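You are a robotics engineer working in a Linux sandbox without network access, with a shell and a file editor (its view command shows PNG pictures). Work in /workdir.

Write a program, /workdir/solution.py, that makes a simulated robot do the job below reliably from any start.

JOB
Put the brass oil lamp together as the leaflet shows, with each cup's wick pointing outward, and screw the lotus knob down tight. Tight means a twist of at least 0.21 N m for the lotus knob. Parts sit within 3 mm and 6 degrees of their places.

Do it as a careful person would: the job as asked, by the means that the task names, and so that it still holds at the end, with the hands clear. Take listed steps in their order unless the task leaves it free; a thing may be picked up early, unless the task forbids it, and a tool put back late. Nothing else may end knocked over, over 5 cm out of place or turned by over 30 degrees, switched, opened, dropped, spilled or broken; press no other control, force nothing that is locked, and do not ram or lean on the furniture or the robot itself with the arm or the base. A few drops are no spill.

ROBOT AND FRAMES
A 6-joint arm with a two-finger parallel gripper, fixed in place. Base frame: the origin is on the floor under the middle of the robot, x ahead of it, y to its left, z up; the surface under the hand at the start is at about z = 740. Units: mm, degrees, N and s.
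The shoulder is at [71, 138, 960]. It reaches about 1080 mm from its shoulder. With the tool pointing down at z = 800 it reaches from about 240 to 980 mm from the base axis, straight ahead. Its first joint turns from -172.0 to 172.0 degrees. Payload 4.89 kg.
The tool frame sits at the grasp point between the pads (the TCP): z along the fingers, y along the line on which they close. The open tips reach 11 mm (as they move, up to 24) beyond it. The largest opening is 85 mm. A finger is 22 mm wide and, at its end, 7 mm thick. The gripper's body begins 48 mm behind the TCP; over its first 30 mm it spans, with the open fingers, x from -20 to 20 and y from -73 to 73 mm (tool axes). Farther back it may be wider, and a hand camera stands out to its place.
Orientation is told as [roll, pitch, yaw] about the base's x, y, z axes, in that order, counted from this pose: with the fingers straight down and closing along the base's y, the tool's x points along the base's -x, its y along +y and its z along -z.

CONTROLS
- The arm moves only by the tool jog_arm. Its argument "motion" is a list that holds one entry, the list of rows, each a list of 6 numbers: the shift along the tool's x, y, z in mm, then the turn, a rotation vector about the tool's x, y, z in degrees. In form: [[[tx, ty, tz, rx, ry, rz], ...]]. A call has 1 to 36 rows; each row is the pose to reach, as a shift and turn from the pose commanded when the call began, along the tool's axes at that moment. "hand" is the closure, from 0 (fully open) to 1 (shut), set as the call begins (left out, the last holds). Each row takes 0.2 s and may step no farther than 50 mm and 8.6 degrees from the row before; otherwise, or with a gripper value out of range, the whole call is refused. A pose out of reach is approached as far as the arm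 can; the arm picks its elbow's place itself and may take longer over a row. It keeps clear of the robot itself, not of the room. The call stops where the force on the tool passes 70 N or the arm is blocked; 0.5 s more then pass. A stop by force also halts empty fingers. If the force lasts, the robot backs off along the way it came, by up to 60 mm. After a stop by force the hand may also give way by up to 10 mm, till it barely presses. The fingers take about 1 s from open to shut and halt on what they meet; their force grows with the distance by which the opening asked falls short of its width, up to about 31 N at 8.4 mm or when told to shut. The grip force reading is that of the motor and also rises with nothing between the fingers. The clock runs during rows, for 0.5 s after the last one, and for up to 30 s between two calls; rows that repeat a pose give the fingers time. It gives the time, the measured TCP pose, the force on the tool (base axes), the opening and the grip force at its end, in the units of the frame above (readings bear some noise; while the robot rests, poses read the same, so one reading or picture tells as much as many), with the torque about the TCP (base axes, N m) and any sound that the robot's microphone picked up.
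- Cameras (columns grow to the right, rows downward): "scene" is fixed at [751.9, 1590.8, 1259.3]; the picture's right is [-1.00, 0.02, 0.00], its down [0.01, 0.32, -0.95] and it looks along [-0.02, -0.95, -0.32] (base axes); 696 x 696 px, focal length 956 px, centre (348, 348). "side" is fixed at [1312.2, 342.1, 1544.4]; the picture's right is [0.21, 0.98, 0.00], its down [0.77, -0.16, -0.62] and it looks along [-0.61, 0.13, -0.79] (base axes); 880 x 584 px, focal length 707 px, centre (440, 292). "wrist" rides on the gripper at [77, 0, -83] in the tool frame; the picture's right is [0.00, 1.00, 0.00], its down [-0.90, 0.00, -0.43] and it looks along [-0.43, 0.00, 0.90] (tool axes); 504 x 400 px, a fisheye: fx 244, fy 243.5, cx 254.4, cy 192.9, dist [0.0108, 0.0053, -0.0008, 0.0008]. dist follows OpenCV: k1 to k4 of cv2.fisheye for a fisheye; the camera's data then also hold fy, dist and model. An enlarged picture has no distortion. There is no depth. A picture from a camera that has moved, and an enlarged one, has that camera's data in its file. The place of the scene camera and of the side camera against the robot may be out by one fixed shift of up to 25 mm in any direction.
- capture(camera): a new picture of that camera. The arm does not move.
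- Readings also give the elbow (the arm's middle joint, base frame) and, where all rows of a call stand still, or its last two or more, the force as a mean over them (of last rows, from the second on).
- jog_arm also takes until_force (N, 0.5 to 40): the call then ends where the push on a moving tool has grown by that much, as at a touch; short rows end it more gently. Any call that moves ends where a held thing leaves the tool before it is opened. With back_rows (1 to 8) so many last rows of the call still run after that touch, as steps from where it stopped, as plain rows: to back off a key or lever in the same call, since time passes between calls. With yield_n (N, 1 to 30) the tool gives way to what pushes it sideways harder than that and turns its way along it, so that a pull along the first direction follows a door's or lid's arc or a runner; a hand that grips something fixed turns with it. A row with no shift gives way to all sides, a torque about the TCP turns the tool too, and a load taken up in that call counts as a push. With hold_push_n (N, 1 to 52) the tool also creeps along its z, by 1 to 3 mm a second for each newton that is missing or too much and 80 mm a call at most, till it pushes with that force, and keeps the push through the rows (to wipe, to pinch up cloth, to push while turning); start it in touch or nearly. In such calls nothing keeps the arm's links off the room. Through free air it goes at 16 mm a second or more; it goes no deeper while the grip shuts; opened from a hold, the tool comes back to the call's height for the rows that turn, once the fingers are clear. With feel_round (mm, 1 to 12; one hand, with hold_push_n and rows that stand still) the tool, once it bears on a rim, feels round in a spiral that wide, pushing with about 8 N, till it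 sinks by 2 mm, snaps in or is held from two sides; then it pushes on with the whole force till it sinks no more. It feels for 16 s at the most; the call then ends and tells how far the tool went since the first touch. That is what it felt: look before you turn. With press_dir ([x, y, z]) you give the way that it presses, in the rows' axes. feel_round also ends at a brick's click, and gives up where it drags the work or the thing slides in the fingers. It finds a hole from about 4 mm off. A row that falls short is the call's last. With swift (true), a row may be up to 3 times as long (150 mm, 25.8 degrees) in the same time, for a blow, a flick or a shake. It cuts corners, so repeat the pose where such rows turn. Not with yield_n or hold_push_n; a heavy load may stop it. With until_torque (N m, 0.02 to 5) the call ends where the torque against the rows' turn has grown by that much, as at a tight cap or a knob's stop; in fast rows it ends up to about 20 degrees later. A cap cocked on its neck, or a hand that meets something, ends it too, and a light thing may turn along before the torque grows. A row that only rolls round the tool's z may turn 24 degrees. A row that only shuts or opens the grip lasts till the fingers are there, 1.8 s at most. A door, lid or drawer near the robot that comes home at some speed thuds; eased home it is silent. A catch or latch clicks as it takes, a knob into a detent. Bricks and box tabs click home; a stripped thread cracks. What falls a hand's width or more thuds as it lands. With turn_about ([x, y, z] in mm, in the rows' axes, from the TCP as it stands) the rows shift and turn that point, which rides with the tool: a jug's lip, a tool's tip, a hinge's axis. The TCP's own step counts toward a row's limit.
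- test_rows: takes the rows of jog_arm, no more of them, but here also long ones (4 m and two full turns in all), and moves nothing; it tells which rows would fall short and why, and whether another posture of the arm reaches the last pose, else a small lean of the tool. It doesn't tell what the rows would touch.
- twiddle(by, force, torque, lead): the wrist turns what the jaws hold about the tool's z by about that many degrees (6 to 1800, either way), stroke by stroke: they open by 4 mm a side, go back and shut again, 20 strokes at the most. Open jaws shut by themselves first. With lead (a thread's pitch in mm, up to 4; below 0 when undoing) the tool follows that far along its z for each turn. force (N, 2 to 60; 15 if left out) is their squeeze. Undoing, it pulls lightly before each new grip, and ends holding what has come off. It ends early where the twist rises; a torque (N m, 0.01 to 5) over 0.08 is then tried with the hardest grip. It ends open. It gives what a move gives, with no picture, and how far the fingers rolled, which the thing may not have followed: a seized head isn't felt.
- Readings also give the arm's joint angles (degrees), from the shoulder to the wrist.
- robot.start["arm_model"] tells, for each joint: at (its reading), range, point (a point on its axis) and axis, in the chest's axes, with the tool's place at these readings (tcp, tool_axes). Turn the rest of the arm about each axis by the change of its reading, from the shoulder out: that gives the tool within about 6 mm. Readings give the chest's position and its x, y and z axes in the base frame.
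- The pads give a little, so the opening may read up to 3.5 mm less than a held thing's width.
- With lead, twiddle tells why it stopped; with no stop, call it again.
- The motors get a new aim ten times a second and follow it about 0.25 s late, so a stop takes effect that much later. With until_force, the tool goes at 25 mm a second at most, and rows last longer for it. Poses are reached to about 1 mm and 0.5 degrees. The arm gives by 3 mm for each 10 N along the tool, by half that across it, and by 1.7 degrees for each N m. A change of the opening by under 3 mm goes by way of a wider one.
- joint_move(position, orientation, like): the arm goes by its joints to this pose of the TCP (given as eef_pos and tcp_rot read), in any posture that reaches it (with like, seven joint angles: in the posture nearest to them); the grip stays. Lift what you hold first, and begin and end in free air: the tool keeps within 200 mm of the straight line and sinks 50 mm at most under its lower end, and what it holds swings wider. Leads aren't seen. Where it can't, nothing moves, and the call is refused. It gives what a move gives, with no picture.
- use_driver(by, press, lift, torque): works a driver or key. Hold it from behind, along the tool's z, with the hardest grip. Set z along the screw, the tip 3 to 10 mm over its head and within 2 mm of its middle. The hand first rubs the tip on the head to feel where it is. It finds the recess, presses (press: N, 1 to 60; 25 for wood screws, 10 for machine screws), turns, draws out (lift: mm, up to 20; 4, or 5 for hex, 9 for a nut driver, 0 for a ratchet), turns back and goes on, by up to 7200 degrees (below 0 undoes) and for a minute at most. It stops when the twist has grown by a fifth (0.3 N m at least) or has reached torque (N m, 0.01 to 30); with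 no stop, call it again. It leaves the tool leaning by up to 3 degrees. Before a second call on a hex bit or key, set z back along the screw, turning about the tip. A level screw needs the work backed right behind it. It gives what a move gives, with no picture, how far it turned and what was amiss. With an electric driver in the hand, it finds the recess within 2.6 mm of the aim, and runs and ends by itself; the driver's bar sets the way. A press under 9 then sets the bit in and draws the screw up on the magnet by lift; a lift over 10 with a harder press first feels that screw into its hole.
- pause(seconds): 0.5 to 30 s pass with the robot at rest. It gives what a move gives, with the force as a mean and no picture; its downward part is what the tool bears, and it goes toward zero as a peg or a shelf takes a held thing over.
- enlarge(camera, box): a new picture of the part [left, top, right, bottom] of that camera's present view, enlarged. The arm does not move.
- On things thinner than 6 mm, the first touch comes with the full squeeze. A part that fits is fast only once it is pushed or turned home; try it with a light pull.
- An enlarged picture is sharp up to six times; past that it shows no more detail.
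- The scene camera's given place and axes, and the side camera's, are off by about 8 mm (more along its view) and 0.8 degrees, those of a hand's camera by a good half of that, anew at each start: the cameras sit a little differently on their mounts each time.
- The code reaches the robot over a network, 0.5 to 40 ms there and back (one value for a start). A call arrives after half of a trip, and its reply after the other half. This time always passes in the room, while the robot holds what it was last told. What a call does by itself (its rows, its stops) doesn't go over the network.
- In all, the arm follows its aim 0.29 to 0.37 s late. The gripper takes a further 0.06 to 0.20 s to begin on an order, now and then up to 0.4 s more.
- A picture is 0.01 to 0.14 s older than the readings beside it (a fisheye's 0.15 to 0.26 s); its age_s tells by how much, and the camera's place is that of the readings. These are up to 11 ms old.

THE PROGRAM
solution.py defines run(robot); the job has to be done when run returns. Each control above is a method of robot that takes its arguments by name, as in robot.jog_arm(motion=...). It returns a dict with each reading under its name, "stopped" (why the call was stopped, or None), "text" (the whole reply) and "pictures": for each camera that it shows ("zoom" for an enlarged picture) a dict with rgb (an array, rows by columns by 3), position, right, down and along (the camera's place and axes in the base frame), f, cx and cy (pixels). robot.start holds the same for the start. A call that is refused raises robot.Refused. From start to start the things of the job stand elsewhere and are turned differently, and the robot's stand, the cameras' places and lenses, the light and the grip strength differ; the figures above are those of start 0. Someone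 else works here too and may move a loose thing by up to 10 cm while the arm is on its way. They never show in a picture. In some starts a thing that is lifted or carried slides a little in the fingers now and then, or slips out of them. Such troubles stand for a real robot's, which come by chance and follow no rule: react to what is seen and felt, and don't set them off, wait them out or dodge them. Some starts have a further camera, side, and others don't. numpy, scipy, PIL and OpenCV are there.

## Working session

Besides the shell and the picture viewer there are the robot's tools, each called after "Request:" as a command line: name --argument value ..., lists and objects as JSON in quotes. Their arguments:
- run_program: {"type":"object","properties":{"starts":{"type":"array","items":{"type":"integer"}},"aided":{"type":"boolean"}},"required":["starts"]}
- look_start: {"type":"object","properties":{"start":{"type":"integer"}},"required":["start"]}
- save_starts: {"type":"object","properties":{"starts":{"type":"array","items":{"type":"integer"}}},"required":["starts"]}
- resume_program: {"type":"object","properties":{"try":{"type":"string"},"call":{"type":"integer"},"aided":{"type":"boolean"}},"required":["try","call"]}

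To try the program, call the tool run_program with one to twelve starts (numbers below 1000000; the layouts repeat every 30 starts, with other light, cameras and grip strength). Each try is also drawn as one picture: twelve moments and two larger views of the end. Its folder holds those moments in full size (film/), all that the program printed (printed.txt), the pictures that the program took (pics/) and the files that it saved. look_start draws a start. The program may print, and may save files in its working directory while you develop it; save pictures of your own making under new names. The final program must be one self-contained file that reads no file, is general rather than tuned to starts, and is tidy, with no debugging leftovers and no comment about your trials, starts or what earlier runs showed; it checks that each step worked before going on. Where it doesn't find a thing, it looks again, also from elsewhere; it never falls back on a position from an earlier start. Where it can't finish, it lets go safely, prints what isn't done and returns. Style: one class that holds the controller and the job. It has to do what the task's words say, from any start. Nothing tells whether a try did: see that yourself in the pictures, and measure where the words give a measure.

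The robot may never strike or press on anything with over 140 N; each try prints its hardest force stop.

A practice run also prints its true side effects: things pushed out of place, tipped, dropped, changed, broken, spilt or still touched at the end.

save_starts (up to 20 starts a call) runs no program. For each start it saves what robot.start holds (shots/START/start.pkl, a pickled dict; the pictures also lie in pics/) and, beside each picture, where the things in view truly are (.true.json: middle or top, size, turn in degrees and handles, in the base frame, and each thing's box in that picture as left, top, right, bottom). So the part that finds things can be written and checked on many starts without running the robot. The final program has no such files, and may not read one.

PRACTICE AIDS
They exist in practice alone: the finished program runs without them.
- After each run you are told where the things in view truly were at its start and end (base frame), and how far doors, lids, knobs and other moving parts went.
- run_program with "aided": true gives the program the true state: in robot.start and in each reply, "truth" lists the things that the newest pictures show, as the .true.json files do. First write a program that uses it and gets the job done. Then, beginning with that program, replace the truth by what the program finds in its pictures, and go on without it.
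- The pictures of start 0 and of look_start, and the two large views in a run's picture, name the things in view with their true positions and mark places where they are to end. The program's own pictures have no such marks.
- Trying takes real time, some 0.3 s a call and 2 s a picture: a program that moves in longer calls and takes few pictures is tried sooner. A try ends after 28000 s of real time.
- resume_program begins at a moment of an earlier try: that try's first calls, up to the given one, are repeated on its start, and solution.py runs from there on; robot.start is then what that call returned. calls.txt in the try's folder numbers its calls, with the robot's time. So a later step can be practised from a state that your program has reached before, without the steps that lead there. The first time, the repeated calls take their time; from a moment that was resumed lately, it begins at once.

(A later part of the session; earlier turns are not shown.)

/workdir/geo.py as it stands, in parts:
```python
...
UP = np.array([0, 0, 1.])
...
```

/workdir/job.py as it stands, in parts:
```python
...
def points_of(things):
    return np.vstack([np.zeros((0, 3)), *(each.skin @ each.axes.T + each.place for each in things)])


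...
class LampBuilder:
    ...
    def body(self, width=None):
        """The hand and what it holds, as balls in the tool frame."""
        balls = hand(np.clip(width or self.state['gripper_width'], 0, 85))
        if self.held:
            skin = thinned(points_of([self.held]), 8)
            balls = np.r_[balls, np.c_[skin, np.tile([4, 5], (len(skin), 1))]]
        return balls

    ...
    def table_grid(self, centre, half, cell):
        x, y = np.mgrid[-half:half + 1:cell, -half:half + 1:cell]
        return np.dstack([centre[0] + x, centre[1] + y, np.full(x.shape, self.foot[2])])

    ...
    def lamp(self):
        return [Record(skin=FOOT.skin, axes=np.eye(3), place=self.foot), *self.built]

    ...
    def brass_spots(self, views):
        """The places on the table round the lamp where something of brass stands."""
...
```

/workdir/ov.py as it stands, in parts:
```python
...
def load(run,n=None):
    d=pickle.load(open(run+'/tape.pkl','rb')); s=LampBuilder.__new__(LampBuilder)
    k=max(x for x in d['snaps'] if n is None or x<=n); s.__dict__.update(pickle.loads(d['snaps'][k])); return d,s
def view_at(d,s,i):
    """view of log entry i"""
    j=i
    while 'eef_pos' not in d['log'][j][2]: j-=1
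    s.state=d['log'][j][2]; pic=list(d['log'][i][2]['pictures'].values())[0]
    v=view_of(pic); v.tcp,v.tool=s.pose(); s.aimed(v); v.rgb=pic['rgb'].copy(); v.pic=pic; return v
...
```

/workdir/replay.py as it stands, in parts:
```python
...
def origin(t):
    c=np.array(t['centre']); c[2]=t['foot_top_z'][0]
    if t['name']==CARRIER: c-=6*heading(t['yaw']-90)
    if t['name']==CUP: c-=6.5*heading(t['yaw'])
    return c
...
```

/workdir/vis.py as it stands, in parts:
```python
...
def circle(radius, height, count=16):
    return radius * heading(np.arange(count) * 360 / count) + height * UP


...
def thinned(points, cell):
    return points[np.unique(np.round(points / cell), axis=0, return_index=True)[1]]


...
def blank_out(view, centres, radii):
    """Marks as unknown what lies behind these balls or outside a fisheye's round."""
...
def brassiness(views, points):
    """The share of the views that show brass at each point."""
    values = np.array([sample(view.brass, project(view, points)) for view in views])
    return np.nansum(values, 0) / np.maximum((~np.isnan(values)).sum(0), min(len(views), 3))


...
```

```bash
cd /workdir && sed -n 1,420p job.py
```

```text
# ---------------------------------------------------------------- the job

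STATIONS = (150, 90, 30, -30, -90, -150)
TILTS = (0, 6, -6, 12, -12, 20, -20, 28, -28, 36, 42, 48)
YAWS = np.arange(0., 360, 6)


def thing(name, axes, place):
    return Record(name=name, axes=axes, place=place, skin=(KIT[name] if name else STRANGER).skin)


def points_of(things):
    return np.vstack([np.zeros((0, 3)), *(each.skin @ each.axes.T + each.place for each in things)])


class Trouble(Exception):
    """A step went wrong; the text says how."""


class LampBuilder:
    def __init__(self, robot):
        self.robot, self.state = robot, robot.start
        self.lens = view_of(robot.start['pictures']['wrist'])
        place, axes = self.pose()
        self.mount = Record(at=(self.lens.eye - place) @ axes, axes=self.lens.axes @ axes)
        self.foot = np.array([0, 0, 740.])
        self.sheets = self.clutter = np.zeros((0, 3))
        self.loose, self.built, self.emptied, self.held = [], [], [], None

    # ------------------------------------------------------------ moving

    def pose(self):
        turned = Rotation.from_euler('xyz', self.state['tcp_rot'], degrees=True).as_matrix()
        return np.array(self.state['eef_pos'], float), turned @ DOWN

    def follow(self, places, axes, rest=0, **options):
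        """Runs through the poses and rests on the last; False if the arm was stopped."""
        order = np.minimum(np.arange(len(places) + rest), len(places) - 1)
        places, axes = places[order], axes[order]
        while len(places):
            here, frame = self.pose()
            rows = np.c_[(places - here) @ frame, rotvec(frame.T @ axes)][:36]
            rows = rows[np.cumsum(np.linalg.norm(rows[:, 3:], axis=1) > 165) == 0]
            self.state = self.robot.jog_arm(motion=[rows.tolist()], **options)
            if self.state['stopped']:
                return False
            places, axes = places[len(rows):], axes[len(rows):]
        return True

    def go(self, place, axes, rest=0, **options):
        return self.follow(*leg(self.pose(), (place, axes)), rest, **options)

    def sink(self, place, axes, force=4, gentle=9):
        """Goes straight down to a pose, the last millimetres slowly; False if the tool met something."""
        depth = max(self.pose()[0][2] - place[2], .5)
        heights = np.r_[depth - .5, np.arange(depth - 40, gentle, -40), np.arange(gentle, -1, -1.5)]
        places = place + heights[(heights >= 0) & (heights < depth), None] * UP
        return self.follow(places, np.array([axes] * len(places)), until_force=force)

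    def rise(self, height):
        place, axes = self.pose()
        if not self.go(place + height * UP, axes):
            raise Trouble(self.state['stopped'])

    def fingers(self, width):
        self.go(*self.pose(), hand=1 - np.clip(width, 0, 85) / 85)

    def obstacles(self, but=None, seat=None, extra=()):
        """Points on all that stands about, but for one part and for what lies right under a seat."""
        things = [each for each in (*self.loose, *self.built, *extra) if each is not but]
        points = np.vstack([self.sheets, self.clutter, FOOT.skin + self.foot, points_of(things)])
        if seat is not None:
            points = points[(span(points - seat) > 45) | (points[:, 2] > seat[2] + 2)]
        return cKDTree(np.r_[points, ROD + self.foot])

    def room(self, obstacles, places, axes, balls):
        """For each pose, the least share of the wanted room that is left round arm and hand; -9 if out of reach."""
        swing, bend, roll, centres, radii = posture(places, axes)
        able = (bend > 8) & (bend < 150) & (np.abs(roll) < 170) & (np.abs(swing) < 168)
        share = np.where(able, 2., -9)
        grip = places[able, None] + balls[:, :3] @ axes[able].swapaxes(1, 2)
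        for centres, radii, wanted in ((centres[able], radii, 15), (grip, balls[:, 3], balls[:, 4])):
            height = centres[..., 2] - self.foot[2] + np.where(radii < 10, 3 * wanted, 0)
            gaps = obstacles.query(centres, distance_upper_bound=np.max(radii + 2 * wanted))[0]
            share[able] = np.minimum(share[able], ((np.minimum(gaps, height) - radii) / wanted).min(1))
        return share

    def carried(self):
        """The held part as it is in the room."""
        tcp, tool = self.pose()
        return thing(self.held.name, tool @ self.held.axes, tcp + tool @ self.held.place)

    def body(self, width=None):
        """The hand and what it holds, as balls in the tool frame."""
        balls = hand(np.clip(width or self.state['gripper_width'], 0, 85))
        if self.held:
            skin = thinned(points_of([self.held]), 8)
            balls = np.r_[balls, np.c_[skin, np.tile([4, 5], (len(skin), 1))]]
        return balls

    def travel(self, place, axes, width=None):
        """Goes to a pose by the straight way or, where that is too tight, by a way round."""
        obstacles, balls = self.obstacles(), self.body(width) * [1, 1, 1, 1, 3]
        ends = [self.pose(), (place, axes)]
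        first, last = self.room(obstacles, *map(np.array, zip(*ends)), balls)

        def margin(poses, **steps):
            places, frames = path(poses, **steps)
            need = np.minimum(first + np.linalg.norm(places - poses[0][0], axis=1) / 200,
                              last + np.linalg.norm(places - place, axis=1) / 200)
            room = self.room(obstacles, places, frames, balls)
            return (room - need.clip(None, 1)).min() + 2 * min(0, room.min() - min(0, first, last))

        line = leg(*ends, mm=10, degrees=2)
        random, best, best_margin = np.random.default_rng(0), ends, -np.inf
        for attempt in range(300):
            vias, bold = [], min(attempt / 40, 1)
            if attempt:
                top = max(ends[0][0][2], place[2]) + random.uniform(-20, 40 + 150 * bold)
                for i in np.sort(random.beta(.4, .4, 2) * (len(line[0]) - 1)).astype(int):
                    via = line[0][i] + random.normal(0, 70 * bold, 3)
                    vias.append((np.r_[via[:2], top], line[1][i]))
            poses = [ends[0], *vias, ends[1]]
            if margin(poses, mm=60, degrees=16) > best_margin and (found := margin(poses, mm=12, degrees=3)) > best_margin:
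                best, best_margin = poses, found
            if best_margin > -.1 - attempt / 1000:
                break
        if best_margin < -1:
            raise Trouble('no free way for the arm')
        options = {'hand': 1 - width / 85} if width else {}
        for pose in best[1:]:
            if not self.go(*pose, rest=2 * (pose is best[-1]), **options):
                raise Trouble(self.state['stopped'])

    # ------------------------------------------------------------ looking

    def aimed(self, view):
        view.eye, view.axes = view.tcp + view.tool @ self.mount.at, self.mount.axes @ view.tool.T
        return view

    def look(self, points=None, hide=(), past_hand=True):
        """A picture of the hand's camera, enlarged round the points if given; blank at the hand and what is to hide."""
        tcp, tool = self.pose()
        if points is None:
            picture = self.robot.capture(camera='wrist')['pictures']['wrist']
        else:
            self.lens.tcp, self.lens.tool = tcp, tool
            pixels, size = project(self.aimed(self.lens), points), np.array(self.lens.grey.shape[::-1])
            half = int(np.clip(np.ptp(pixels, axis=0).max() * .6 + 4, 42, size.min() / 2))
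            middle = np.clip((pixels.min(0) + pixels.max(0)) / 2, half, size - half).astype(int)
            box = np.r_[middle - half, middle + half].tolist()
            picture = self.robot.enlarge(camera='wrist', box=box)['pictures']['zoom']
        view = view_of(picture)
        view.tcp, view.tool = tcp, tool
        self.aimed(view)
        others = thinned(points_of(hide), 6)
        balls = self.body()[:None if past_hand else 0]
        blank_out(view, np.r_[tcp + balls[:, :3] @ tool.T, others], np.r_[balls[:, 3], np.full(len(others), 2.5)])
        return view

    def calibrate(self, views):
        """Finds the foot and the camera's true seat on the hand together, from views all round the foot."""
        stiffness, moved = np.array([0, 0, 60, .3, .3, .3, 20, 20, 20]), np.zeros(9)
        moved[2] = self.foot[2] - 740
        for reach in (12, 6, 3, 1.5, 1):
            matrix, offsets, errors = [], [], []
            for view in map(self.aimed, views):
                rim = outline(view, FOOT.shape, np.eye(3), self.foot)
                points, way, offset, error = measure(view, rim, np.eye(3), self.foot, reach)
                matrix.append(np.c_[way, -way @ view.tool, -np.radians(np.cross(points - view.eye, way)) @ view.tool])
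                offsets.append(offset)
                errors.append(error)
            step = solve(*map(np.concatenate, (matrix, offsets, errors)), reach / 3, stiffness + .01, -moved)
            moved += step
            self.foot = self.foot + step[:3]
            self.mount = Record(at=self.mount.at + step[3:6], axes=self.mount.axes @ turn(step[6:]).T)
        return fit(list(map(self.aimed, views)), FOOT.shape, np.eye(3), self.foot, reaches=(1.5,))[2]

    def table_grid(self, centre, half, cell):
        x, y = np.mgrid[-half:half + 1:cell, -half:half + 1:cell]
        return np.dstack([centre[0] + x, centre[1] + y, np.full(x.shape, self.foot[2])])

    def spot_foot(self, views, centre, half, cell):
        """The foot's likeliest place in a square."""
        places = self.table_grid(centre, half, cell).reshape(-1, 3)
        places = places[(span(places - SHOULDER) > 250) & (span(places - SHOULDER) < 1000)]
        scores = np.concatenate([foot_scores(views, some) for some in np.array_split(places, 8)])
        return places[scores.argmax()]

    def overhead(self, centre, turned):
        """A pose high above everything from which the camera looks down on a place."""
        way = bearing(centre - SHOULDER)
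        axes = tool_axes(way + turned, 8)
        place = np.r_[centre[:2], self.foot[2] + 350] - 30 * heading(way + turned)
        while span(place - SHOULDER) > 770 or posture(place[None], axes[None])[1][0] < 25:
            place = place - 10 * heading(way)
        return place, axes

    def lamp(self):
        return [Record(skin=FOOT.skin, axes=np.eye(3), place=self.foot), *self.built]

    def survey(self):
        """Finds the foot, calibrates the camera on it, and maps all that stands in the way."""
        place, axes = self.pose()
        self.go(np.r_[place[:2], max(place[2], self.foot[2] + 350)], axes)
        self.foot = self.spot_foot([view_of(self.robot.capture(camera='scene')['pictures']['scene'])], SHOULDER, 1000, 10)
        pairs, zooms = [], []
        for turned in STATIONS:
            place, axes = self.overhead(self.foot, turned)
            self.go(place, axes, 2)
            first = self.look()
            self.foot = self.spot_foot([first], self.foot, 30 if pairs else 200, 5)
            zooms.append(self.look(circle(80, 0) + self.foot))
            self.go(place - 45 * axes[:, 1] - 15 * UP, axes, 2)
            pairs.append((first, self.look()))
        if self.calibrate(zooms) < .5:
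            raise Trouble('the lamp foot was not found')
        self.map_obstacles(pairs)
        for height, tilt, back in ((ROD_TOP + 30, 36, 15), (115, 36, 80), (105, 0, 100)):
            for place, axes in self.views_round(height, tilt, back):
                self.travel(place, axes)
                zooms.append(self.look(circle(66, 0) + self.foot))
                _, found, match = fit(zooms[-1:], FOOT.shape, np.eye(3), self.foot, (0, 1, 2))
                if match < .3 or span(found - self.foot) > 8:
                    raise Trouble('the lamp foot is no longer where it was')
        self.calibrate(zooms)

    def views_round(self, height, tilt, back):
        """Up to three roomy poses that face the foot from different sides."""
        yaws = bearing(self.foot - SHOULDER) + np.arange(-150., 151, 10)
        places, axes = self.foot + height * UP - back * heading(yaws), tool_axes(yaws, tilt)
        roomy = np.flatnonzero(self.room(self.obstacles(), places, axes, self.body()) > 1.5)
        if not len(roomy):
            return []
        chosen = np.unique(roomy[np.abs(roomy[:, None] - np.linspace(3, 27, 3 if tilt else 2)).argmin(0)])
        here = posture(*(np.array([x]) for x in self.pose()))[2][0]
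        return [(places[i], axes[i]) for i in (chosen if here > 0 else chosen[::-1])]

    def map_obstacles(self, pairs):
        """Finds the leaflets and the other points above the table that two pairs of views agree on."""
        clouds = [stereo(*map(self.aimed, pair)) for pair in pairs]
        clouds = [thinned(c[(c[:, 2] > self.foot[2] + 15) & (span(c - self.foot) < 800)], 3) for c in clouds]
        cloud = np.vstack(clouds)
        cloud = cloud[sum(cKDTree(c).query(cloud, distance_upper_bound=8)[0] < 8 for c in clouds) >= 2]
        cloud = thinned(cloud[cKDTree(cloud).query_ball_point(cloud, 12, return_length=True) >= 10], 5)
        self.sheets, cloud = leaflets(cloud, self.foot[2], self.foot)
        self.cloud = cloud
        self.set_clutter()

    def set_clutter(self):
        """Takes the points that belong to no known thing as solid down to the table."""
        self.clutter = np.zeros((0, 3))
        self.cloud = self.cloud[self.obstacles().query(self.cloud)[0] > 22]
        cloud = np.vstack([self.cloud - drop * UP for drop in range(0, 300, 8)])
        self.clutter = thinned(cloud[cloud[:, 2] > self.foot[2] + 5], 6)

    def fit_lamp(self, views, reaches=(6, 3, 1.5)):
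        """Fits the lamp as far as it is built: (turn, place, match)."""
        shape = FOOT.shape + [piece @ part.axes.T + part.place - self.foot
                              for part in self.built for piece in KIT[part.name].shape]
        return fit(views, shape, np.eye(3), self.foot, (0, 1, 5) if len(self.built) > 3 else (0, 1), reaches, 300)

    def move_lamp(self, axes, place):
        for part in self.built:
            part.axes, part.place = axes @ part.axes, place + axes @ (part.place - self.foot)
        self.foot = place

    def take_stock(self):
        """Finds the brass things on the table from above and names them from enlarged views."""
        stations, above, zooms = [self.overhead(self.foot, turned) for turned in STATIONS], [], []
        for pose in stations:
            self.travel(*pose)
            above.append(self.look())
        found = self.fit_lamp(above)
        if found[2] < .5:
            self.move_lamp(np.eye(3), self.spot_foot(above, self.foot, 130, 5))
            found = self.fit_lamp(above, (12, 6, 3, 1.5))
        self.note('lamp', found=found)
        if found[2] < .4:
            raise Trouble('the lamp foot was not found')
        self.move_lamp(*found[:2])
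        lamp = thinned(points_of(self.lamp()), 6)
        for view in above:
            blank_out(view, lamp, np.full(len(lamp), 2.5))
        places = self.brass_spots(above)
        for i in (5, 3, 1, 0, 2, 4):
            fresh = []
            for place in places:
                if shows(above[i], place) and sum(shows(view, place) for view in zooms) < 3 \
                        and not any(shows(view, place) for view in fresh):
                    if not fresh:
                        self.travel(*stations[i])
                    fresh.append(self.look(circle(80, 10) + place, self.lamp()))
            zooms += fresh
        self.loose = self.name_parts(places, zooms)
        self.set_clutter()
        self.note('stock')

    def brass_spots(self, views):
        """The places on the table round the lamp where something of brass stands."""
        grid = self.table_grid(self.foot, 550, 3)
        solid = cv2.GaussianBlur(brassiness(views, grid + 10 * UP), (0, 0), 1) > .72
        depth = cv2.GaussianBlur(distance_transform_edt(solid) * 3, (0, 0), 1.2)
        peaks = (depth == maximum_filter(depth, 9)) & (depth > 4) & (span(grid - self.foot) > 70)
        eye, sheets = np.mean([view.eye for view in views], 0), cKDTree(self.sheets)
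        return [place for place in grid[peaks][np.argsort(-depth[peaks])]
                if sheets.query(np.linspace(place + 10 * UP, eye, 100))[0].min() > 8]

    def name_parts(self, places, zooms):
        """Names the things at these places so that they best make up what is still to be built in."""
        wanted, things = ORDER[len(self.built):], []
        fits = [{name: fit_part([view for view in zooms if shows(view, place)], name, np.eye(3), place,
                                reaches=(9, 4, 2, 1.5)) for name in set(wanted)} for place in places]
        matches = np.array([[found[name][2] for name in wanted] for found in fits]).reshape(-1, len(wanted))
        self.notes = (places, fits)
        for flat in np.argsort(-matches, axis=None):
            i, j = divmod(flat, len(wanted))
            axes, place, match = fits[i][wanted[j]]
            if match > .35 and wanted.count(wanted[j]) > sum(each.name == wanted[j] for each in things) \
                    and cKDTree(points_of(things)).query(place + 5 * UP)[0] > 15:
                things.append(thing(wanted[j], axes, place))
        for place in places:
            if cKDTree(points_of(things)).query(place + 5 * UP)[0] > 15:
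                things.append(thing(None, np.eye(3), place))
        return things

    # ------------------------------------------------------------ choosing a grip

    def grip_room(self, obstacles, kind, place, tilt, heights, spread):
        """For each of the yaws, the room round the robot while it grips a part at these heights above a place."""
        offsets, axes = grip_pose(kind, YAWS, tilt)
        room, balls = np.full(len(YAWS), 1.), hand(min(kind.width + spread, 85))
        for height in heights:
            if (fair := room > -1).any():
                room[fair] = np.minimum(room[fair], self.room(obstacles, place + offsets[fair] + height * UP,
                                                              axes[fair], balls))
        return room

    def plan(self, parts, seat, extra=(), tilts=TILTS):
        """The roomiest way to take one of the parts and to set it on the seat."""
        kind, best = KIT[parts[0].name], Record(score=-np.inf, room=-9)
        takes = [self.obstacles(but=part, extra=extra) for part in parts]
        puts = self.obstacles(but=parts[0], seat=seat.place)
        turned = YAWS - YAWS[:, None]
        here = bearing(self.pose()[1][:, 1]) - 90
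        effort = (np.abs(wrap(YAWS - here))[:, None] + np.abs(wrap(turned))) / 30000
        for tilt in tilts:
            if best.score > .9 - abs(tilt) / 200:
                break
            put = self.grip_room(puts, kind, seat.place, tilt, np.linspace(0, seat.depth + 25, 7), 8)
            for part, obstacles in zip(parts, takes) if put.max() > -1 else ():
                take = self.grip_room(obstacles, kind, part.place, tilt, (0, 20, 45, 70), 14)
                yaw = bearing(part.axes[:, 0])
                if part.name == CUP:
                    take[np.abs(np.abs(wrap(YAWS - yaw)) - 90) < 54] = -9
                room = np.minimum(take[:, None], put)
                if seat.yaw is not None:
                    room[np.abs(wrap((yaw + turned - seat.yaw) * seat.folds)) > 3 * seat.folds] = -9
                score = room - effort - abs(tilt) / 200
                i, j = np.unravel_index(score.argmax(), score.shape)
                if score[i, j] > best.score:
                    end = yaw + turned[i, j]
                    if seat.yaw is not None:
                        end -= wrap((end - seat.yaw) * seat.folds) / seat.folds
                    best = Record(score=score[i, j], room=room[i, j], part=part, tilt=tilt, yaw=YAWS[i], end=end)
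        return best

    def free_spot(self, name):
        """A clear place on the table, within easy reach, between things that stand on it."""
        known = np.array([self.foot, *(each.place for each in self.loose), *self.emptied])
        places = (known + np.array([.25, .5, .75, 1])[:, None, None, None] * (known[:, None] - known)).reshape(-1, 3)
        places[:, 2] = self.foot[2]
        clear = self.obstacles().query(places + 10 * UP)[0] - span(KIT[name].skin).max()
        score = np.minimum(clear, 60) - np.abs(span(places - SHOULDER) - 690) / 8 \
            - np.maximum(190 - span(places - self.foot), 0) / 3
        return Record(place=places[score.argmax()], depth=0, yaw=None)

    # ------------------------------------------------------------ handling parts

    def take(self, way):
        """Grips a standing part and lifts it."""
        part, kind = way.part, KIT[way.part.name]
        offset, axes = grip_pose(kind, way.yaw, way.tilt)
        width = min(kind.width + 14, 85)
        self.travel(part.place + offset + (kind.height - kind.floor + 45) * UP, axes, width)
        view = self.look(points_of([part]), [each for each in self.loose + self.lamp() if each is not part])
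        found = fit_part([view], part.name, part.axes, part.place)
        self.note('seen', part=part, found=found)
        if found[2] < .3:
            raise Trouble(f'the {part.name} is not where it was')
        part.place = found[1]
        if part.name == CARRIER or way.tilt < 15:
            part.axes = found[0]
        if not self.sink(part.place + offset, axes, gentle=3):
            raise Trouble(f'the fingers met something on the way to the {part.name}')
        self.fingers(0)
        self.note('gripped')
        if abs(self.state['gripper_width'] - kind.width) > 5:
            raise Trouble(f'the fingers did not close on the {part.name}')
        tcp, tool = self.pose()
        self.held = thing(part.name, tool.T @ part.axes, (part.place - tcp) @ tool * [1, 0, 1])
        self.loose = [each for each in self.loose if each is not part]
        self.emptied.append(part.place)
        self.rise(50)
        self.held.seen = fit_part([self.see_held()], part.name, self.held.axes, self.held.place, (0, 2, 4))
        self.note('held', found=self.held.seen)

    def see_held(self):
        """A view of the held part, in the tool's frame."""
        view = self.look(points_of([self.carried()]), past_hand=self.held.name == CARRIER)
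        view.eye, view.axes = self.mount.at, self.mount.axes
        return view

    def check_grip(self):
        view = self.see_held()
        axes, place, match = self.held.seen
        same = fit([view], KIT[self.held.name].shape, axes, place, (), (1.5,))[2]
        self.note('held', found=fit_part([view], self.held.name, axes, place, (0, 2, 4)), same=same)
```

```bash
cd /workdir && sed -n 420,900p job.py; cat dev.py dev_run.py mk.sh ov.py replay.py
```

```text
        self.note('held', found=fit_part([view], self.held.name, axes, place, (0, 2, 4)), same=same)

    def holding(self, place, yaw):
        """The tool's pose that holds the part upright at a place."""
        tool = turn(yaw * UP) @ self.held.axes.T
        return place - tool @ self.held.place, tool

    def enter(self, seat, yaw):
        """Brings the held part's hole onto the tip of the rod or peg, trying round about where it bears on the rim."""
        tip = seat.place + seat.depth * UP
        for aside in np.r_[np.zeros((2, 3)), circle(1.4, 0, 6), circle(2.8, 0, 10)]:
            for gap in (7, 5, 3.5, 2):
                self.sink(*self.holding(tip + aside + gap * UP, yaw), gentle=0)
                self.note('settle', error=self.carried().place - tip - aside)
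                if span(self.carried().place - tip - aside) < .5:
                    break
            self.sink(*self.holding(tip + aside - 6 * UP, yaw), gentle=15)
            self.note('entered', miss=self.carried().place - tip)
            if self.carried().place[2] < tip[2] - 3 or self.held.name == KNOB:
                return
            self.rise(10)
        raise Trouble(f'the {self.held.name} does not slip on')

    def put(self, seat, yaw):
        """Lowers the held part onto the rod, a peg or the table, and lets go."""
        name = self.held.name
        self.travel(*self.holding(seat.place + (seat.depth + 25) * UP, yaw))
        hanging = self.state['mean force'][2]
        self.check_grip()
        if seat.depth:
            self.note('lamp', found=self.fit_lamp([self.look(points_of(self.lamp()), self.loose)]))
            self.enter(seat, yaw)
        if name == KNOB:
            return
        if self.carried().place[2] > seat.place[2] + 6:
            self.sink(*self.holding(seat.place + 4 * UP, yaw), force=12, gentle=0)
            self.note('slid', miss=self.carried().place - seat.place)
        for _ in range(3):
            self.go(*self.holding(np.r_[seat.place[:2], max(self.carried().place[2] - 7,
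                                                            min(seat.place[2], self.carried().place[2]) - 2)], yaw), 2)
            self.note('lowered', miss=self.carried().place - seat.place, push=self.state['mean force'][2] - hanging)
            if self.state['mean force'][2] > hanging + 2.5:
                break
        if abs(self.carried().place[2] - seat.place[2]) > 4.5:
            raise Trouble(f'the {name} did not go home')
        self.fingers(KIT[name].width + 10)
        self.held = None
        (self.built if seat.depth else self.loose).append(thing(name, turn(yaw * UP), seat.place))
        self.rise(seat.depth + KIT[name].height + 25)
        self.note('placed')

    def next_seat(self, name):
        far = bearing(self.foot - SHOULDER)
        if name == CUP:
            carrier, cups = self.built[3], self.built[4:]
            yaws = bearing(carrier.axes[:, 0]) + np.arange(0, 360, 72)
            yaws = [yaw for yaw in yaws if all(abs(wrap(yaw - bearing(cup.axes[:, 0]))) > 36 for cup in cups)]
            yaw = min(yaws, key=lambda yaw: abs(wrap(yaw - far)))
            return Record(place=carrier.place + PEG_REACH * heading(yaw) + PEG_SEAT * UP, depth=PEG_TOP - PEG_SEAT,
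                          yaw=yaw, folds=1)
        height = FOOT.height + sum(KIT[part.name].height for part in self.built if part.name != CUP)
        return Record(place=self.foot + height * UP, depth=ROD_TOP - height, yaw=far + 36 if name == CARRIER else None,
                      folds=5)

    def check_lamp(self):
        views = []
        for turned in (-60, 60):
            self.travel(*self.overhead(self.foot, turned))
            views.append(self.look(points_of(self.lamp()), self.loose))
        found = self.fit_lamp(views)
        self.note('check', found=found, views=views)
        self.move_lamp(*found[:2])

    def note(self, *args, **more):
        pass

    def screw(self):
        for _ in range(4):
            self.state = self.robot.twiddle(by=1080, force=30, torque=.26, lead=1.25)
            print(self.state['text'][:300].replace('\n', ' | '), self.state['stopped'], self.state['wrist_torque'],
                  self.state['text'][-400:].replace('\n', ' | '))
            if self.state['stopped']:
                break
        self.built.append(self.carried())
        self.held = None
        self.rise(60)
        self.note('placed')

    def add(self, name):
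        seat = self.next_seat(name)
        parts = [part for part in self.loose if part.name == name]
        if not parts:
            raise Trouble(f'the {name} was not found')
        way = self.plan(parts, seat, tilts=(0,) if name == KNOB else TILTS)
        self.note('plan', way=way)
        if way.room < .7:
            spot = self.free_spot(name)
            detour = self.plan(parts, spot)
            self.note('plan', way=detour)
            if detour.room > max(way.room + .2, .1):
                self.take(detour)
                return self.put(spot, detour.end)
        if way.room < .1:
            raise Trouble(f'there is no room to take the {name}')
        self.take(way)
        self.put(seat, way.end)
        if name == KNOB:
            self.screw()
        if name in (CARRIER, CUP):
            self.check_lamp()

    def back_off(self):
        """Puts down what is still held and lifts the hand clear."""
        if self.held and self.state['gripper_width'] < KIT[self.held.name].width - 8:
            self.held = None
        if self.held:
            part = self.carried()
            near = span(part.place - self.foot) < 100
            self.rise(max(self.foot[2] + (ROD_TOP + 20 if near else 60) - part.place[2], 0))
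            self.put(self.free_spot(part.name), bearing(part.axes[:, 0]))
        elif self.pose()[0][2] < self.foot[2] + 90:
            self.fingers(max(self.state['gripper_width'] + 10, 30))
            self.rise(70)

    def build(self):
        surveyed = stocked = False
        for _ in range(4):
            try:
                self.back_off()
                if not surveyed:
                    self.survey()
                    surveyed = True
                self.take_stock()
                while len(self.built) < len(ORDER):
                    self.add(ORDER[len(self.built)])
                return
            except Trouble as trouble:
                self.note('TROUBLE', text=str(trouble))
import pickle,time,os,traceback
class Tape:
    """records every reply so that the run can be replayed offline"""
    def __init__(s,robot): s.r=robot; s.start=robot.start; s.Refused=robot.Refused; s.log=[]; s.truth={}; s.see(robot.start)
    def see(s,r):
        for t in r.get('truth') or []:
            old=[k for k in s.truth if k[0]==t['name'] and (t['name'] not in('oil cup','leaflet') or span(np.array(k[1])-t['centre'])<30)]
            for k in old: del s.truth[k]
            s.truth[t['name'],tuple(t['centre'])]=t
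    def __getattr__(s,n):
        def call(**k):
            r=getattr(s.r,n)(**k); s.see(r); s.log.append((n,k,r)); return r
        return call
def R(x,n=1): return np.round(np.asarray(x,float),n).tolist()
class Dev(LampBuilder):
    snaps={}; base=0; lines=[]
    def n(s): return s.base+len(s.robot.log)
    def snap(s): s.snaps[s.n()]=pickle.dumps({k:v for k,v in s.__dict__.items() if k not in('robot','notes','base')})
    def note(s,what,part=None,found=None,error=None,miss=None,way=None,views=None,**more):
        o=[f'[{s.n()} {s.state["clock"]:.0f}s]',what]
        if what=='seen': o+=[R(found[1]-part.place,2),R(found[2],2),'dyaw',R(rotvec(found[0]@part.axes.T)[2])]
        if what=='held': o+=[R(found[1]-s.held.place,2),R(rotvec(found[0]@s.held.axes.T)),R(found[2],2)]
        if what in('lamp','check'): o+=[R(found[1]-s.foot,2),R(rotvec(found[0])[2]),R(found[2],2)]
        if what=='settle': s.lines[-1]+=f' s{R(error)}'; return
        if miss is not None: o+=[R(miss),s.state['wrist_force'],(s.state['stopped'] or '')[:17]]
        if what=='gripped': o+=[s.state['gripper_width'],s.state['grasp_force'],s.state['wrist_force']]
        if what=='plan': o+=[way.part.name,'room',R(way.room,2),'tilt',way.tilt,'yaw',way.yaw,'end',R(way.end)] if hasattr(way,'part') else []
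        if what=='plan': s.snap()
        if what=='stock':
            s.snap(); T=list(s.robot.truth.values()); org=lambda t: np.array(t['centre'])-6*(t['name']==CARRIER)*heading(t['yaw']-90)-6.5*(t['name']==CUP)*heading(t['yaw'])
            for p in s.loose if T else ():
                t=min(T,key=lambda t:span(org(t)-p.place))
                if (p.name or t['name'] in KIT) and (p.name!=t['name'] or span(org(t)-p.place)>2.5 or p.name==CUP and abs(wrap(bearing(p.axes[:,0])-t['yaw']))>5): o+=['WRONG',p.name,R(p.place),R(bearing(p.axes[:,0])),t['name'],t['centre'],t['yaw'],t['tilt']]
            o+=[sum(bool(p.name) for p in s.loose)]
        if what=='held':
            c=s.carried(); ts=[t for t in s.state.get('truth') or [] if t['name']==c.name]
            if ts: t=min(ts,key=lambda t:span(c.place-t['centre'])); o+=['tr',t['tilt'],R(t['foot_top_z'][0]-c.place[2],0)]
        if what=='placed' and s.built:
            b=s.built[-1]; ts=[t for t in s.state.get('truth') or [] if t['name']==b.name]
            if ts: t=min(ts,key=lambda t:span(b.place-t['centre'])); o+=[R(wrap(t['yaw']-bearing(b.axes[:,0])),0) if b.name==CUP else '',t['tilt'],t['foot_top_z'][0]]
        o+=[f'{k}={R(v,2) if not isinstance(v,str) else v}' for k,v in more.items()]
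        s.lines.append(' '.join(map(str,o)))
        if what=='TROUBLE' or 'WRONG' in o: print(*o)
def finish(s,robot):
    open('log.txt','w').write('\n'.join(s.lines)+'\n'); print('built',len(s.built))
    pickle.dump(dict(start=robot.start,log=s.robot.log,truth=list(s.robot.truth.values()),snaps=s.snaps),open('tape.pkl','wb'))
def resumed(robot,run,n):
    s=Dev.__new__(Dev); s.__dict__.update(pickle.loads(pickle.load(open(f'/workdir/runs/{run}/tape.pkl','rb'))['snaps'][n]))
    s.robot=Tape(robot); s.base=n
    if 'eef_pos' in robot.start: s.state=robot.start
    return s
def run(robot):
    s=Dev(Tape(robot))
    try: s.build()
    except Exception: print(traceback.format_exc()[-700:])
    finally: finish(s,robot)
cat geo.py vis.py job.py dev.py dev_run.py > solution.py; python3 -c "import solution"
from replay import *
def load(run,n=None):
    d=pickle.load(open(run+'/tape.pkl','rb')); s=LampBuilder.__new__(LampBuilder)
    k=max(x for x in d['snaps'] if n is None or x<=n); s.__dict__.update(pickle.loads(d['snaps'][k])); return d,s
def view_at(d,s,i):
    """view of log entry i"""
    j=i
    while 'eef_pos' not in d['log'][j][2]: j-=1
    s.state=d['log'][j][2]; pic=list(d['log'][i][2]['pictures'].values())[0]
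    v=view_of(pic); v.tcp,v.tool=s.pose(); s.aimed(v); v.rgb=pic['rgb'].copy(); v.pic=pic; return v
def draw(v,pts,col=(255,0,0),r=1):
    for p in project(v,pts): cv2.circle(v.rgb,(int(p[0]),int(p[1])),r,col,-1)
def rim(v,shape,ax,pl,col=(0,255,0)): draw(v,outline(v,shape,ax,pl)[0]@ax.T+pl,col)
def save(vs,n=3,size=None):
    ims=[v.rgb if size is None else cv2.resize(v.rgb,(size,size),interpolation=cv2.INTER_AREA) for v in vs]
    while len(ims)%n: ims.append(ims[0]*0)
    cv2.imwrite('v/a.png',np.vstack([np.hstack(ims[i:i+n]) for i in range(0,len(ims),n)])[...,::-1])
import pickle,sys,numpy as np
exec(open('geo.py').read()+open('vis.py').read()+open('job.py').read())
class Replay:
    Refused=Exception
    def __init__(s,d): s.start=d['start']; s.log=d['log']; s.i=0
    def __getattr__(s,n):
        def call(**k):
            m,_,r=s.log[s.i]; s.i+=1
            assert m==n,(s.i,m,n)
            return r
        return call
def origin(t):
    c=np.array(t['centre']); c[2]=t['foot_top_z'][0]
    if t['name']==CARRIER: c-=6*heading(t['yaw']-90)
    if t['name']==CUP: c-=6.5*heading(t['yaw'])
    return c
if __name__=='__main__':
  for run in sys.argv[1:]:
    d=pickle.load(open(run+'/tape.pkl','rb')); s=LampBuilder(Replay(d))
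    try: s.survey()
    except AssertionError as e: print(run,'assert',e); continue
    print(run)
    for p in s.loose:
        t=min(d['truth'],key=lambda t:span(origin(t)-p.place))
        e=span(origin(t)-p.place); sc=sorted(((round(f[2],2),n) for n,f in p.fits.items()),reverse=True)[:2]
        dy=wrap(bearing(p.axes[:,0])-t['yaw']) if p.name==CUP else (bearing(p.axes[:,0])-t['yaw']+90+36)%72-36 if p.name==CARRIER else 0
        if (p.name and (p.name!=t['name'] or e>2 or abs(dy)>6)) or (not p.name and t['name'] in KIT and e<20) or (p.name and (sc[0][1]!=p.name or sc[1][0]>.85*sc[0][0])):
            print('  ','BAD' if p.name!=t['name'] else 'ok ',p.name,'|',t['name'],round(e,1),round(float(dy)),sc)
    print('   unnamed',[(min(d['truth'],key=lambda t:span(origin(t)-p.place))['name'],round(max(f[2] for f in p.fits.values()),2)) for p in s.loose if not p.name], 'min named',round(min(p.fits[p.name][2] for p in s.loose if p.name),2))
    pickle.dump({k:v for k,v in s.__dict__.items() if k!='robot'},open(run+'/map.pkl','wb'))
```

```bash
cd /workdir && ls runs/ | tail -20 && ls runs/021_start6 && cat runs/021_start6/log.txt | cut -c1-220 | head -150
```

```text
014_start0
015_start1
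015_start10
015_start2
015_start3
015_start4
015_start5
015_start6
015_start7
015_start8
015_start9
016_start3
016_start6
017_start6
018_start6
019_start6
020_start6
021_start21
021_start3
021_start6
calls.txt
film
film.png
log.txt
pics
printed.txt
solution.py
tape.pkl
[64 100s] lamp [-0.18, 0.32, 0.0] 0.0 0.76
[94 116s] stock 13
[94 116s] plan bell collar room 1.0 tilt 36 yaw 246.0 end 0.0
[97 136s] seen [0.0, 0.0, 0.0] 0.0 dyaw 0.0
[97 136s] TROUBLE text=the bell collar is not where it was
[110 160s] lamp [0.13, 0.06, 0.0] 0.0 0.74
[137 175s] stock WRONG None [852.3, -142.2, 739.9] 0.0 oil cup [843.0, -135.0, 754.0] 65.0 0 12
[137 175s] plan bell collar room 1.0 tilt 36 yaw 66.0 end 0.0
[139 195s] seen [0.41, -0.54, 0.0] 0.73 dyaw 0.0
[141 202s] gripped 44.1 39.3 [-0.1, 0.1, 0.4]
[143 203s] held [-0.83, 0.0, 2.58] [0.0, 1.9, 0.0] 0.39 tr 0 -0.0
[147 209s] held [-0.82, 0.0, 2.43] [-0.0, 1.9, 0.0] 0.48 tr 0 0.0 same=0.46
[148 209s] lamp [0.22, -0.49, 0.0] 0.0 0.83 s[0.2, 0.5, 7.9] s[-0.1, -0.7, 5.0] s[0.3, 0.8, 3.0] s[-0.3, -0.9, 2.1]
[153 216s] entered [-0.1, 0.4, -5.9] [0.1, -0.5, -1.5] 
[154 224s] slid [-0.4, 0.3, 4.4] [4.4, -4.8, 0.3] 
[155 226s] lowered [-0.3, 0.3, 0.0] [1.6, -1.1, 7.9]  push=9.15
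[157 230s] placed  0 770.0
[157 230s] plan long stem room 1.0 tilt 36 yaw 318.0 end -6.0
[159 237s] seen [-0.04, -0.4, 0.0] 0.77 dyaw 0.0
[161 242s] gripped 24.8 39.9 [-0.4, 0.6, 0.5]
[163 244s] held [0.15, 0.0, 1.78] [0.0, 3.9, 0.0] 0.64 tr 0 0.0
[167 250s] held [0.23, 0.0, 1.64] [0.0, 4.0, 0.0] 0.63 tr 0 -0.0 same=0.63
[168 250s] lamp [-0.73, -0.12, 0.0] 0.0 0.95 s[0.2, -1.2, 7.7] s[0.4, 0.2, 4.8]
[171 256s] entered [0.9, -0.0, -5.6] [-0.4, 0.1, -1.5] 
[172 263s] slid [0.4, -0.1, 4.4] [0.4, -2.6, -0.8] 
[173 264s] lowered [0.4, -0.6, 0.4] [-0.8, 0.9, 4.6]  push=6.08
[175 269s] placed  0 794.0
[175 269s] plan wide ring room 1.0 tilt -28 yaw 270.0 end 0.0
[177 275s] seen [-0.09, -0.16, 0.0] 0.99 dyaw 0.0
[179 280s] gripped 37.2 40.1 [0.7, 0.2, 1.0]
[181 281s] held [-1.48, 0.0, 0.95] [-0.0, -3.7, 0.0] 0.72 tr 0 0.0
[185 287s] held [-3.42, 0.0, 1.55] [-0.0, -9.0, -0.0] 0.49 tr 0 -0.0 same=0.5
[186 287s] lamp [0.38, -0.03, 0.0] 0.0 0.99 s[-0.0, 0.2, 8.0]
[188 291s] entered [0.7, 0.5, -6.4] [-0.4, -0.1, -1.2] 
[189 297s] slid [-0.6, -0.2, 3.8] [-0.3, -0.3, -1.0] 
[190 298s] lowered [0.1, -0.9, 0.1] [-0.6, 1.0, 3.9]  push=4.62
[192 301s] placed  0 844.0
[192 301s] plan five-armed carrier room 1.0 tilt 20 yaw 264.0 end 19.0
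[194 306s] seen [-0.12, -0.24, 0.0] 0.83 dyaw -0.0
[196 311s] gripped 24.9 40.1 [0.4, 0.1, 1.7]
[198 312s] held [0.81, 0.0, -0.37] [-6.1, -0.2, -16.9] 0.0 tr 0 -1.0
[202 319s] held [3.6, 0.0, -2.39] [2.3, -9.6, 8.7] 0.09 tr 0 -1.0 same=0.0
[203 319s] lamp [-0.33, -0.43, 0.0] 0.0 0.97 s[0.4, 0.9, 5.5] s[-0.6, 0.3, 4.9] s[1.0, -1.4, 4.1] s[0.3, 0.3, 0.7]
[208 326s] entered [0.3, 0.7, -5.3] [0.2, 0.1, -2.1] 
[209 331s] slid [-0.7, -0.8, 3.8] [2.3, 2.2, -0.9] 
[210 332s] lowered [-0.0, -0.3, 0.1] [-2.1, -0.8, 7.1]  push=8.79
[212 336s] placed  0 862.0
[216 343s] check [0.21, 0.12, 0.0] -3.2 0.81
[216 343s] plan oil cup room 1.0 tilt 0 yaw 30.0 end 15.7
[218 347s] seen [0.51, -0.44, 0.0] 0.69 dyaw -0.5
[220 353s] gripped 35.5 39.0 [-0.8, 0.4, -0.1]
[222 354s] held [0.53, 0.0, 0.3] [-0.0, 2.2, -0.5] 0.63 tr 0 -0.0
[226 359s] held [0.49, 0.0, 0.19] [-0.0, 1.9, -0.5] 0.63 tr 0 0.0 same=0.63
[227 359s] lamp [-0.18, -0.25, 0.0] -0.1 0.75 s[-0.4, 0.7, 6.7] s[0.2, -0.3, 4.8]
[230 364s] entered [0.1, -1.1, -5.9] [-0.4, 0.6, -0.2] 
[231 365s] lowered [0.5, -0.6, -1.5] [-0.4, 0.2, 2.2]  push=2.31
[232 366s] lowered [-0.1, 0.3, -2.2] [-0.6, 0.6, 5.8]  push=4.87
[234 369s] placed -3.0 0 867.0
[238 379s] check [-0.38, -0.21, 0.0] 0.4 0.73
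[238 379s] plan oil cup room 1.0 tilt 0 yaw 60.0 end -55.9
[240 384s] seen [-0.04, 0.23, 0.0] 0.74 dyaw 0.5
[242 389s] gripped 35.4 39.6 [0.3, -0.1, 0.0]
[244 390s] held [0.19, 0.0, 0.39] [0.0, 1.2, 0.0] 0.76 tr 0 0.0
[248 395s] held [-0.61, 0.0, 0.98] [-0.0, 0.3, -0.5] 0.43 tr 1 -1.0 same=0.42
[249 395s] lamp [-0.71, 0.43, 0.0] 0.4 0.72 s[-0.9, -0.7, 7.0] s[0.1, 0.4, 5.7]
[252 400s] entered [-0.9, -0.3, -5.9] [-0.6, 1.2, -0.6] 
[253 401s] lowered [-0.3, 0.4, -1.7] [-0.7, 1.0, 0.2]  push=1.92
[254 403s] lowered [0.0, 0.3, -1.9] [-2.1, 0.3, 4.1]  push=5.06
[256 406s] placed 1.0 4 862.0
[262 419s] check [0.19, 0.05, 0.0] 0.5 0.53
[262 419s] plan oil cup room 1.0 tilt 0 yaw 30.0 end 88.6
[264 423s] seen [0.64, -0.51, 0.0] 0.69 dyaw -1.5
[266 429s] gripped 35.5 39.4 [-0.5, 1.1, -0.2]
[268 430s] held [0.04, 0.0, 0.17] [-0.0, 2.1, -1.0] 0.66 tr 0 0.0
[270 434s] held [-0.1, 0.0, 0.3] [-0.0, 1.9, -0.5] 0.64 tr 0 0.0 same=0.61
[271 434s] lamp [0.47, -0.04, 0.0] -0.5 0.38 s[-0.3, 0.3, 7.4]
[273 438s] entered [-0.1, -0.4, -7.0] [-0.4, 1.2, 0.7] 
[274 440s] lowered [-0.3, -0.1, -0.6] [-0.4, 0.2, 2.3]  push=2.13
[275 441s] lowered [-0.4, -0.5, -1.8] [-1.0, -0.1, 5.0]  push=5.55
[277 444s] placed -2.0 4 865.0
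[282 457s] check [-0.09, -0.15, 0.0] 0.2 0.45
[282 457s] plan oil cup room 0.94 tilt 0 yaw 66.0 end -127.2
[284 461s] seen [0.53, -0.32, 0.0] 0.72 dyaw -1.5
[286 466s] gripped 36.0 39.6 [0.0, -0.4, 0.5]
[288 467s] held [0.28, 0.0, 0.02] [-0.0, 1.3, -0.5] 0.74 tr 0 0.0
[292 475s] held [-1.55, 0.0, 1.32] [0.0, -1.1, -2.5] 0.4 tr 0 -0.0 same=0.4
[293 475s] lamp [0.68, 0.71, 0.0] -1.3 0.54 s[-0.9, -0.5, 8.0] s[0.2, 0.1, 4.5]
[296 480s] entered [0.3, 0.2, -5.8] [0.4, 0.3, 0.1] 
[297 482s] lowered [0.5, 0.3, -0.2] [-0.6, 1.1, 3.8]  push=4.82
[299 484s] placed -1.0 0 867.0
[305 496s] check [-0.14, -0.32, 0.0] 0.3 0.65
[305 496s] TROUBLE text=the oil cup was not found
[317 515s] lamp [-0.07, 0.41, 0.0] -0.1 0.64
[334 530s] stock WRONG None [852.0, -145.3, 739.9] 0.0 oil cup [843.0, -135.0, 754.0] 65.0 0 4
[334 530s] TROUBLE text=the oil cup was not found
[346 548s] lamp [-0.03, 0.24, 0.0] 0.0 0.64
[363 563s] stock 5
[363 563s] plan oil cup room 1.0 tilt 0 yaw 96.0 end 161.0
[365 569s] seen [-0.09, -0.26, 0.0] 0.7 dyaw 2.5
[367 574s] gripped 35.8 39.8 [0.3, 0.7, -0.1]
[369 575s] held [0.49, 0.0, 0.06] [-0.0, 2.1, -0.5] 0.68 tr 0 0.0
[373 589s] held [0.12, 0.0, 0.36] [-0.0, 1.7, -0.0] 0.63 tr 0 0.0 same=0.6
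[374 589s] lamp [-0.19, -0.91, 0.0] -0.1 0.58 s[0.1, 0.2, 6.8]
[376 594s] entered [-0.8, 0.3, -5.3] [2.7, -1.2, 0.8] 
[377 595s] lowered [-0.5, -1.0, -1.6] [2.1, -0.1, 3.6]  push=5.14
[379 598s] placed -2.0 0 867.0
[383 607s] check [0.67, -0.14, 0.0] 0.6 0.59
[383 607s] plan short stem room 0.98 tilt 0 yaw 96.0 end 0.0
[387 615s] seen [-0.27, -0.06, 0.0] 0.91 dyaw 0.0
[389 620s] gripped 23.1 40.3 [-0.1, -0.5, 1.6]
[391 621s] held [0.08, 0.0, -0.14] [0.0, 0.2, -0.0] 0.69 tr 0 -0.0
[395 626s] held [0.35, 0.0, -0.5] [-0.0, -0.0, -0.0] 0.58 tr 0 0.0 same=0.58
[396 626s] lamp [-0.31, 0.25, 0.0] -0.0 0.59 s[1.1, -1.1, 6.9] s[-0.3, 0.5, 5.7] s[-0.4, -0.3, 2.9] s[0.5, 0.2, 1.8]
[401 634s] entered [-0.2, 0.2, -7.0] [0.0, 0.2, 0.1] 
[402 637s] slid [-0.0, -0.8, 6.2] [-0.6, 0.0, -0.7] 
[403 639s] lowered [0.0, 0.5, 0.0] [-1.5, -0.9, 2.0]  push=3.28
[405 642s] placed  0 884.0
[405 642s] plan top bowl room 1.0 tilt 0 yaw 96.0 end 0.0
[407 646s] seen [0.3, -0.08, 0.0] 0.97 dyaw 0.0
[409 651s] gripped 20.8 40.3 [-0.5, -1.0, 1.1]
[411 652s] held [-0.31, 0.0, 0.09] [-0.0, 0.0, 0.0] 0.72 tr 0 0.0
[415 658s] held [-0.27, 0.0, 0.09] [-0.0, 0.1, 0.0] 0.57 tr 0 0.0 same=0.56
[416 658s] lamp [-0.11, -0.19, 0.0] -0.1 0.57 s[0.3, 0.5, 7.2] s[-1.3, 0.4, 4.6] s[0.3, 0.6, 3.9] s[0.1, -0.5, 2.4]
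[421 665s] entered [-0.1, 0.2, -6.9] [-0.4, -0.8, -2.5] 
[422 668s] slid [-0.5, 0.1, 4.2] [0.5, -0.2, -1.4] 
[423 669s] lowered [-0.5, 0.0, -0.1] [-0.5, 0.9, 2.1]  push=3.79
[425 673s] placed  0 920.0
[425 673s] plan small bead room 1.0 tilt 0 yaw 96.0 end 0.0
[427 677s] seen [0.34, -0.08, 0.0] 0.8 dyaw 0.0
[429 682s] gripped 24.4 40.0 [-0.5, 0.0, 0.0]
[431 683s] held [-1.21, 0.0, 1.63] [-0.0, -0.3, 0.0] 0.71 tr 0 0.0
[435 689s] held [-0.48, 0.0, 0.39] [0.0, -14.7, -0.0] 0.35 tr 0 -0.0 same=0.36
[436 689s] lamp [-0.05, 0.07, 0.0] -0.0 0.59 s[-1.3, 0.5, 7.5] s[0.3, -0.8, 4.5] s[-0.1, 0.1, 4.3]
[440 695s] entered [-0.3, -1.3, -6.5] [0.3, -1.1, -0.5] 
[441 697s] slid [0.2, 0.4, 4.0] [-1.8, -1.8, -0.2] 
[442 698s] lowered [0.1, 0.6, 0.1] [-2.2, -0.5, 4.7]  push=4.48
[444 701s] placed  0 946.0
[444 701s] plan lotus knob room 1.0 tilt 0 yaw 96.0 end 0.0
[446 705s] seen [-0.11, -0.6, 0.0] 0.36 dyaw 0.0
[448 711s] gripped 28.9 39.9 [0.2, 0.2, 0.1]
[450 712s] held [-1.4, 0.0, 2.37] [0.0, 4.3, -0.0] 0.49 tr 0 -0.0
[454 719s] held [-1.51, 0.0, 0.05] [-0.0, -0.7, -0.0] 0.51 tr 0 1.0 same=0.43
[455 719s] lamp [-0.24, 0.25, 0.0] -0.1 0.58 s[-0.4, -0.5, 8.3] s[0.6, -0.9, 4.0] s[-0.2, -0.1, 3.0]
[459 724s] entered [-0.3, -0.2, -2.3] [-3.4, -1.5, -3.3] stopped in row 6:
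[463 890s] placed  0 960.0
```

View /workdir/start0/pics/000_side.png

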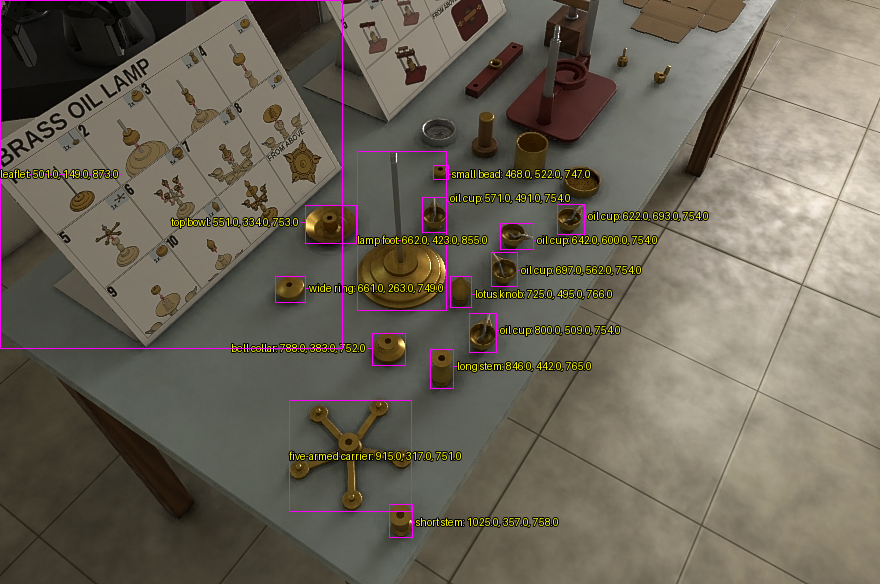

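```bash
cd /workdir && cat > stock_off.py <<'EOF'
"""collect (state, above views, zoom views, truth) of each take_stock in tapes -> stocks.pkl"""
from ov import *
import glob,re
out=[]
for run in sys.argv[1:]:
    d=pickle.load(open(run+'/tape.pkl','rb'))
    lines=open(run+'/log.txt').read().split('\n')
    ends=[int(re.match(r'\[(\d+)',l).group(1)) for l in lines if '] stock' in l]
    for n in ends:
        s=LampBuilder.__new__(LampBuilder); s.__dict__.update(pickle.loads(d['snaps'][n]))
        caps=[i for i in range(n) if d['log'][i][0]=='capture'][-6:]
        zs=[i for i in range(caps[-1],n) if d['log'][i][0]=='enlarge']
        def vw(i,hide):
            v=view_at(d,s,i); o=thinned(points_of(hide),6); b=s.body()
            blank_out(v,np.r_[v.tcp+b[:,:3]@v.tool.T,o],np.r_[b[:,3],np.full(len(o),2.5)]); v.pic=None; return v
        above=[vw(i,s.lamp()) for i in caps]; zooms=[vw(i,s.lamp()) for i in zs]
        tr={}
        for i in range(caps[0]-1,n):
            for t in d['log'][i][2].get('truth') or []: tr[t['name'],tuple(np.round(np.array(t['centre'])/8))]=t
        out.append((run,n,dict(s.__dict__),above,zooms,list(tr.values())))
        print(run,n,len(zooms),len(tr))
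pickle.dump(out,open('stocks.pkl','wb'))
EOF
python3 stock_off.py runs/021_start3 runs/021_start6 runs/021_start21; ls -la stocks.pkl; df -h . | tail -1; free -g | head -2
```

```text
runs/021_start3 96 27 14
runs/021_start3 302 17 14
runs/021_start3 337 18 14
runs/021_start3 392 15 14
runs/021_start6 94 26 15
runs/021_start6 137 23 15
runs/021_start6 334 13 15
runs/021_start6 363 13 15
runs/021_start21 97 28 15
runs/021_start21 308 22 15
runs/021_start21 345 20 15
runs/021_start21 380 18 15
-rw-r--r-- 1 agent agent 1167593969 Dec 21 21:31 stocks.pkl
/dev/vda        252G  4.5G   77G   6% /
               total        used        free      shared  buff/cache   available
Mem:               3           0           2           0           1           3
```

```bash
cd /workdir && mkdir -p stocks && cat > t9.py <<'EOF'
from ov import *
out=pickle.load(open('stocks.pkl','rb'))
for o in out: pickle.dump(o,open(f'stocks/{o[0].split("/")[1]}_{o[1]}.pkl','wb'))
print(out[0][4][0].grey.shape)
EOF
python3 t9.py; rm stocks.pkl; cat > t9.py <<'EOF'
from ov import *
ims=[]
for f in sys.argv[1:]:
    run,n,st,above,zooms,tr=pickle.load(open(f,'rb'))
    s=LampBuilder.__new__(LampBuilder); s.__dict__.update(st)
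    grid=s.table_grid(s.foot,330,1.5)
    b=brassiness(above,grid+10*UP)
    im=cv2.cvtColor((b*255).astype(np.uint8),cv2.COLOR_GRAY2BGR)
    for p in s.brass_spots(above):
        q=((p-grid[0,0])/1.5).astype(int); cv2.circle(im,(int(q[1]),int(q[0])),2,(0,0,255),-1)
    for t in tr:
        q=((origin(t)-grid[0,0])/1.5).astype(int); cv2.circle(im,(int(q[1]),int(q[0])),1,(0,255,0),-1)
    ims.append(im)
cv2.imwrite('v/a.png',np.hstack(ims))
EOF
python3 t9.py stocks/021_start3_96.pkl stocks/021_start21_97.pkl stocks/021_start6_137.pkl
```

```text
(504, 504)
```

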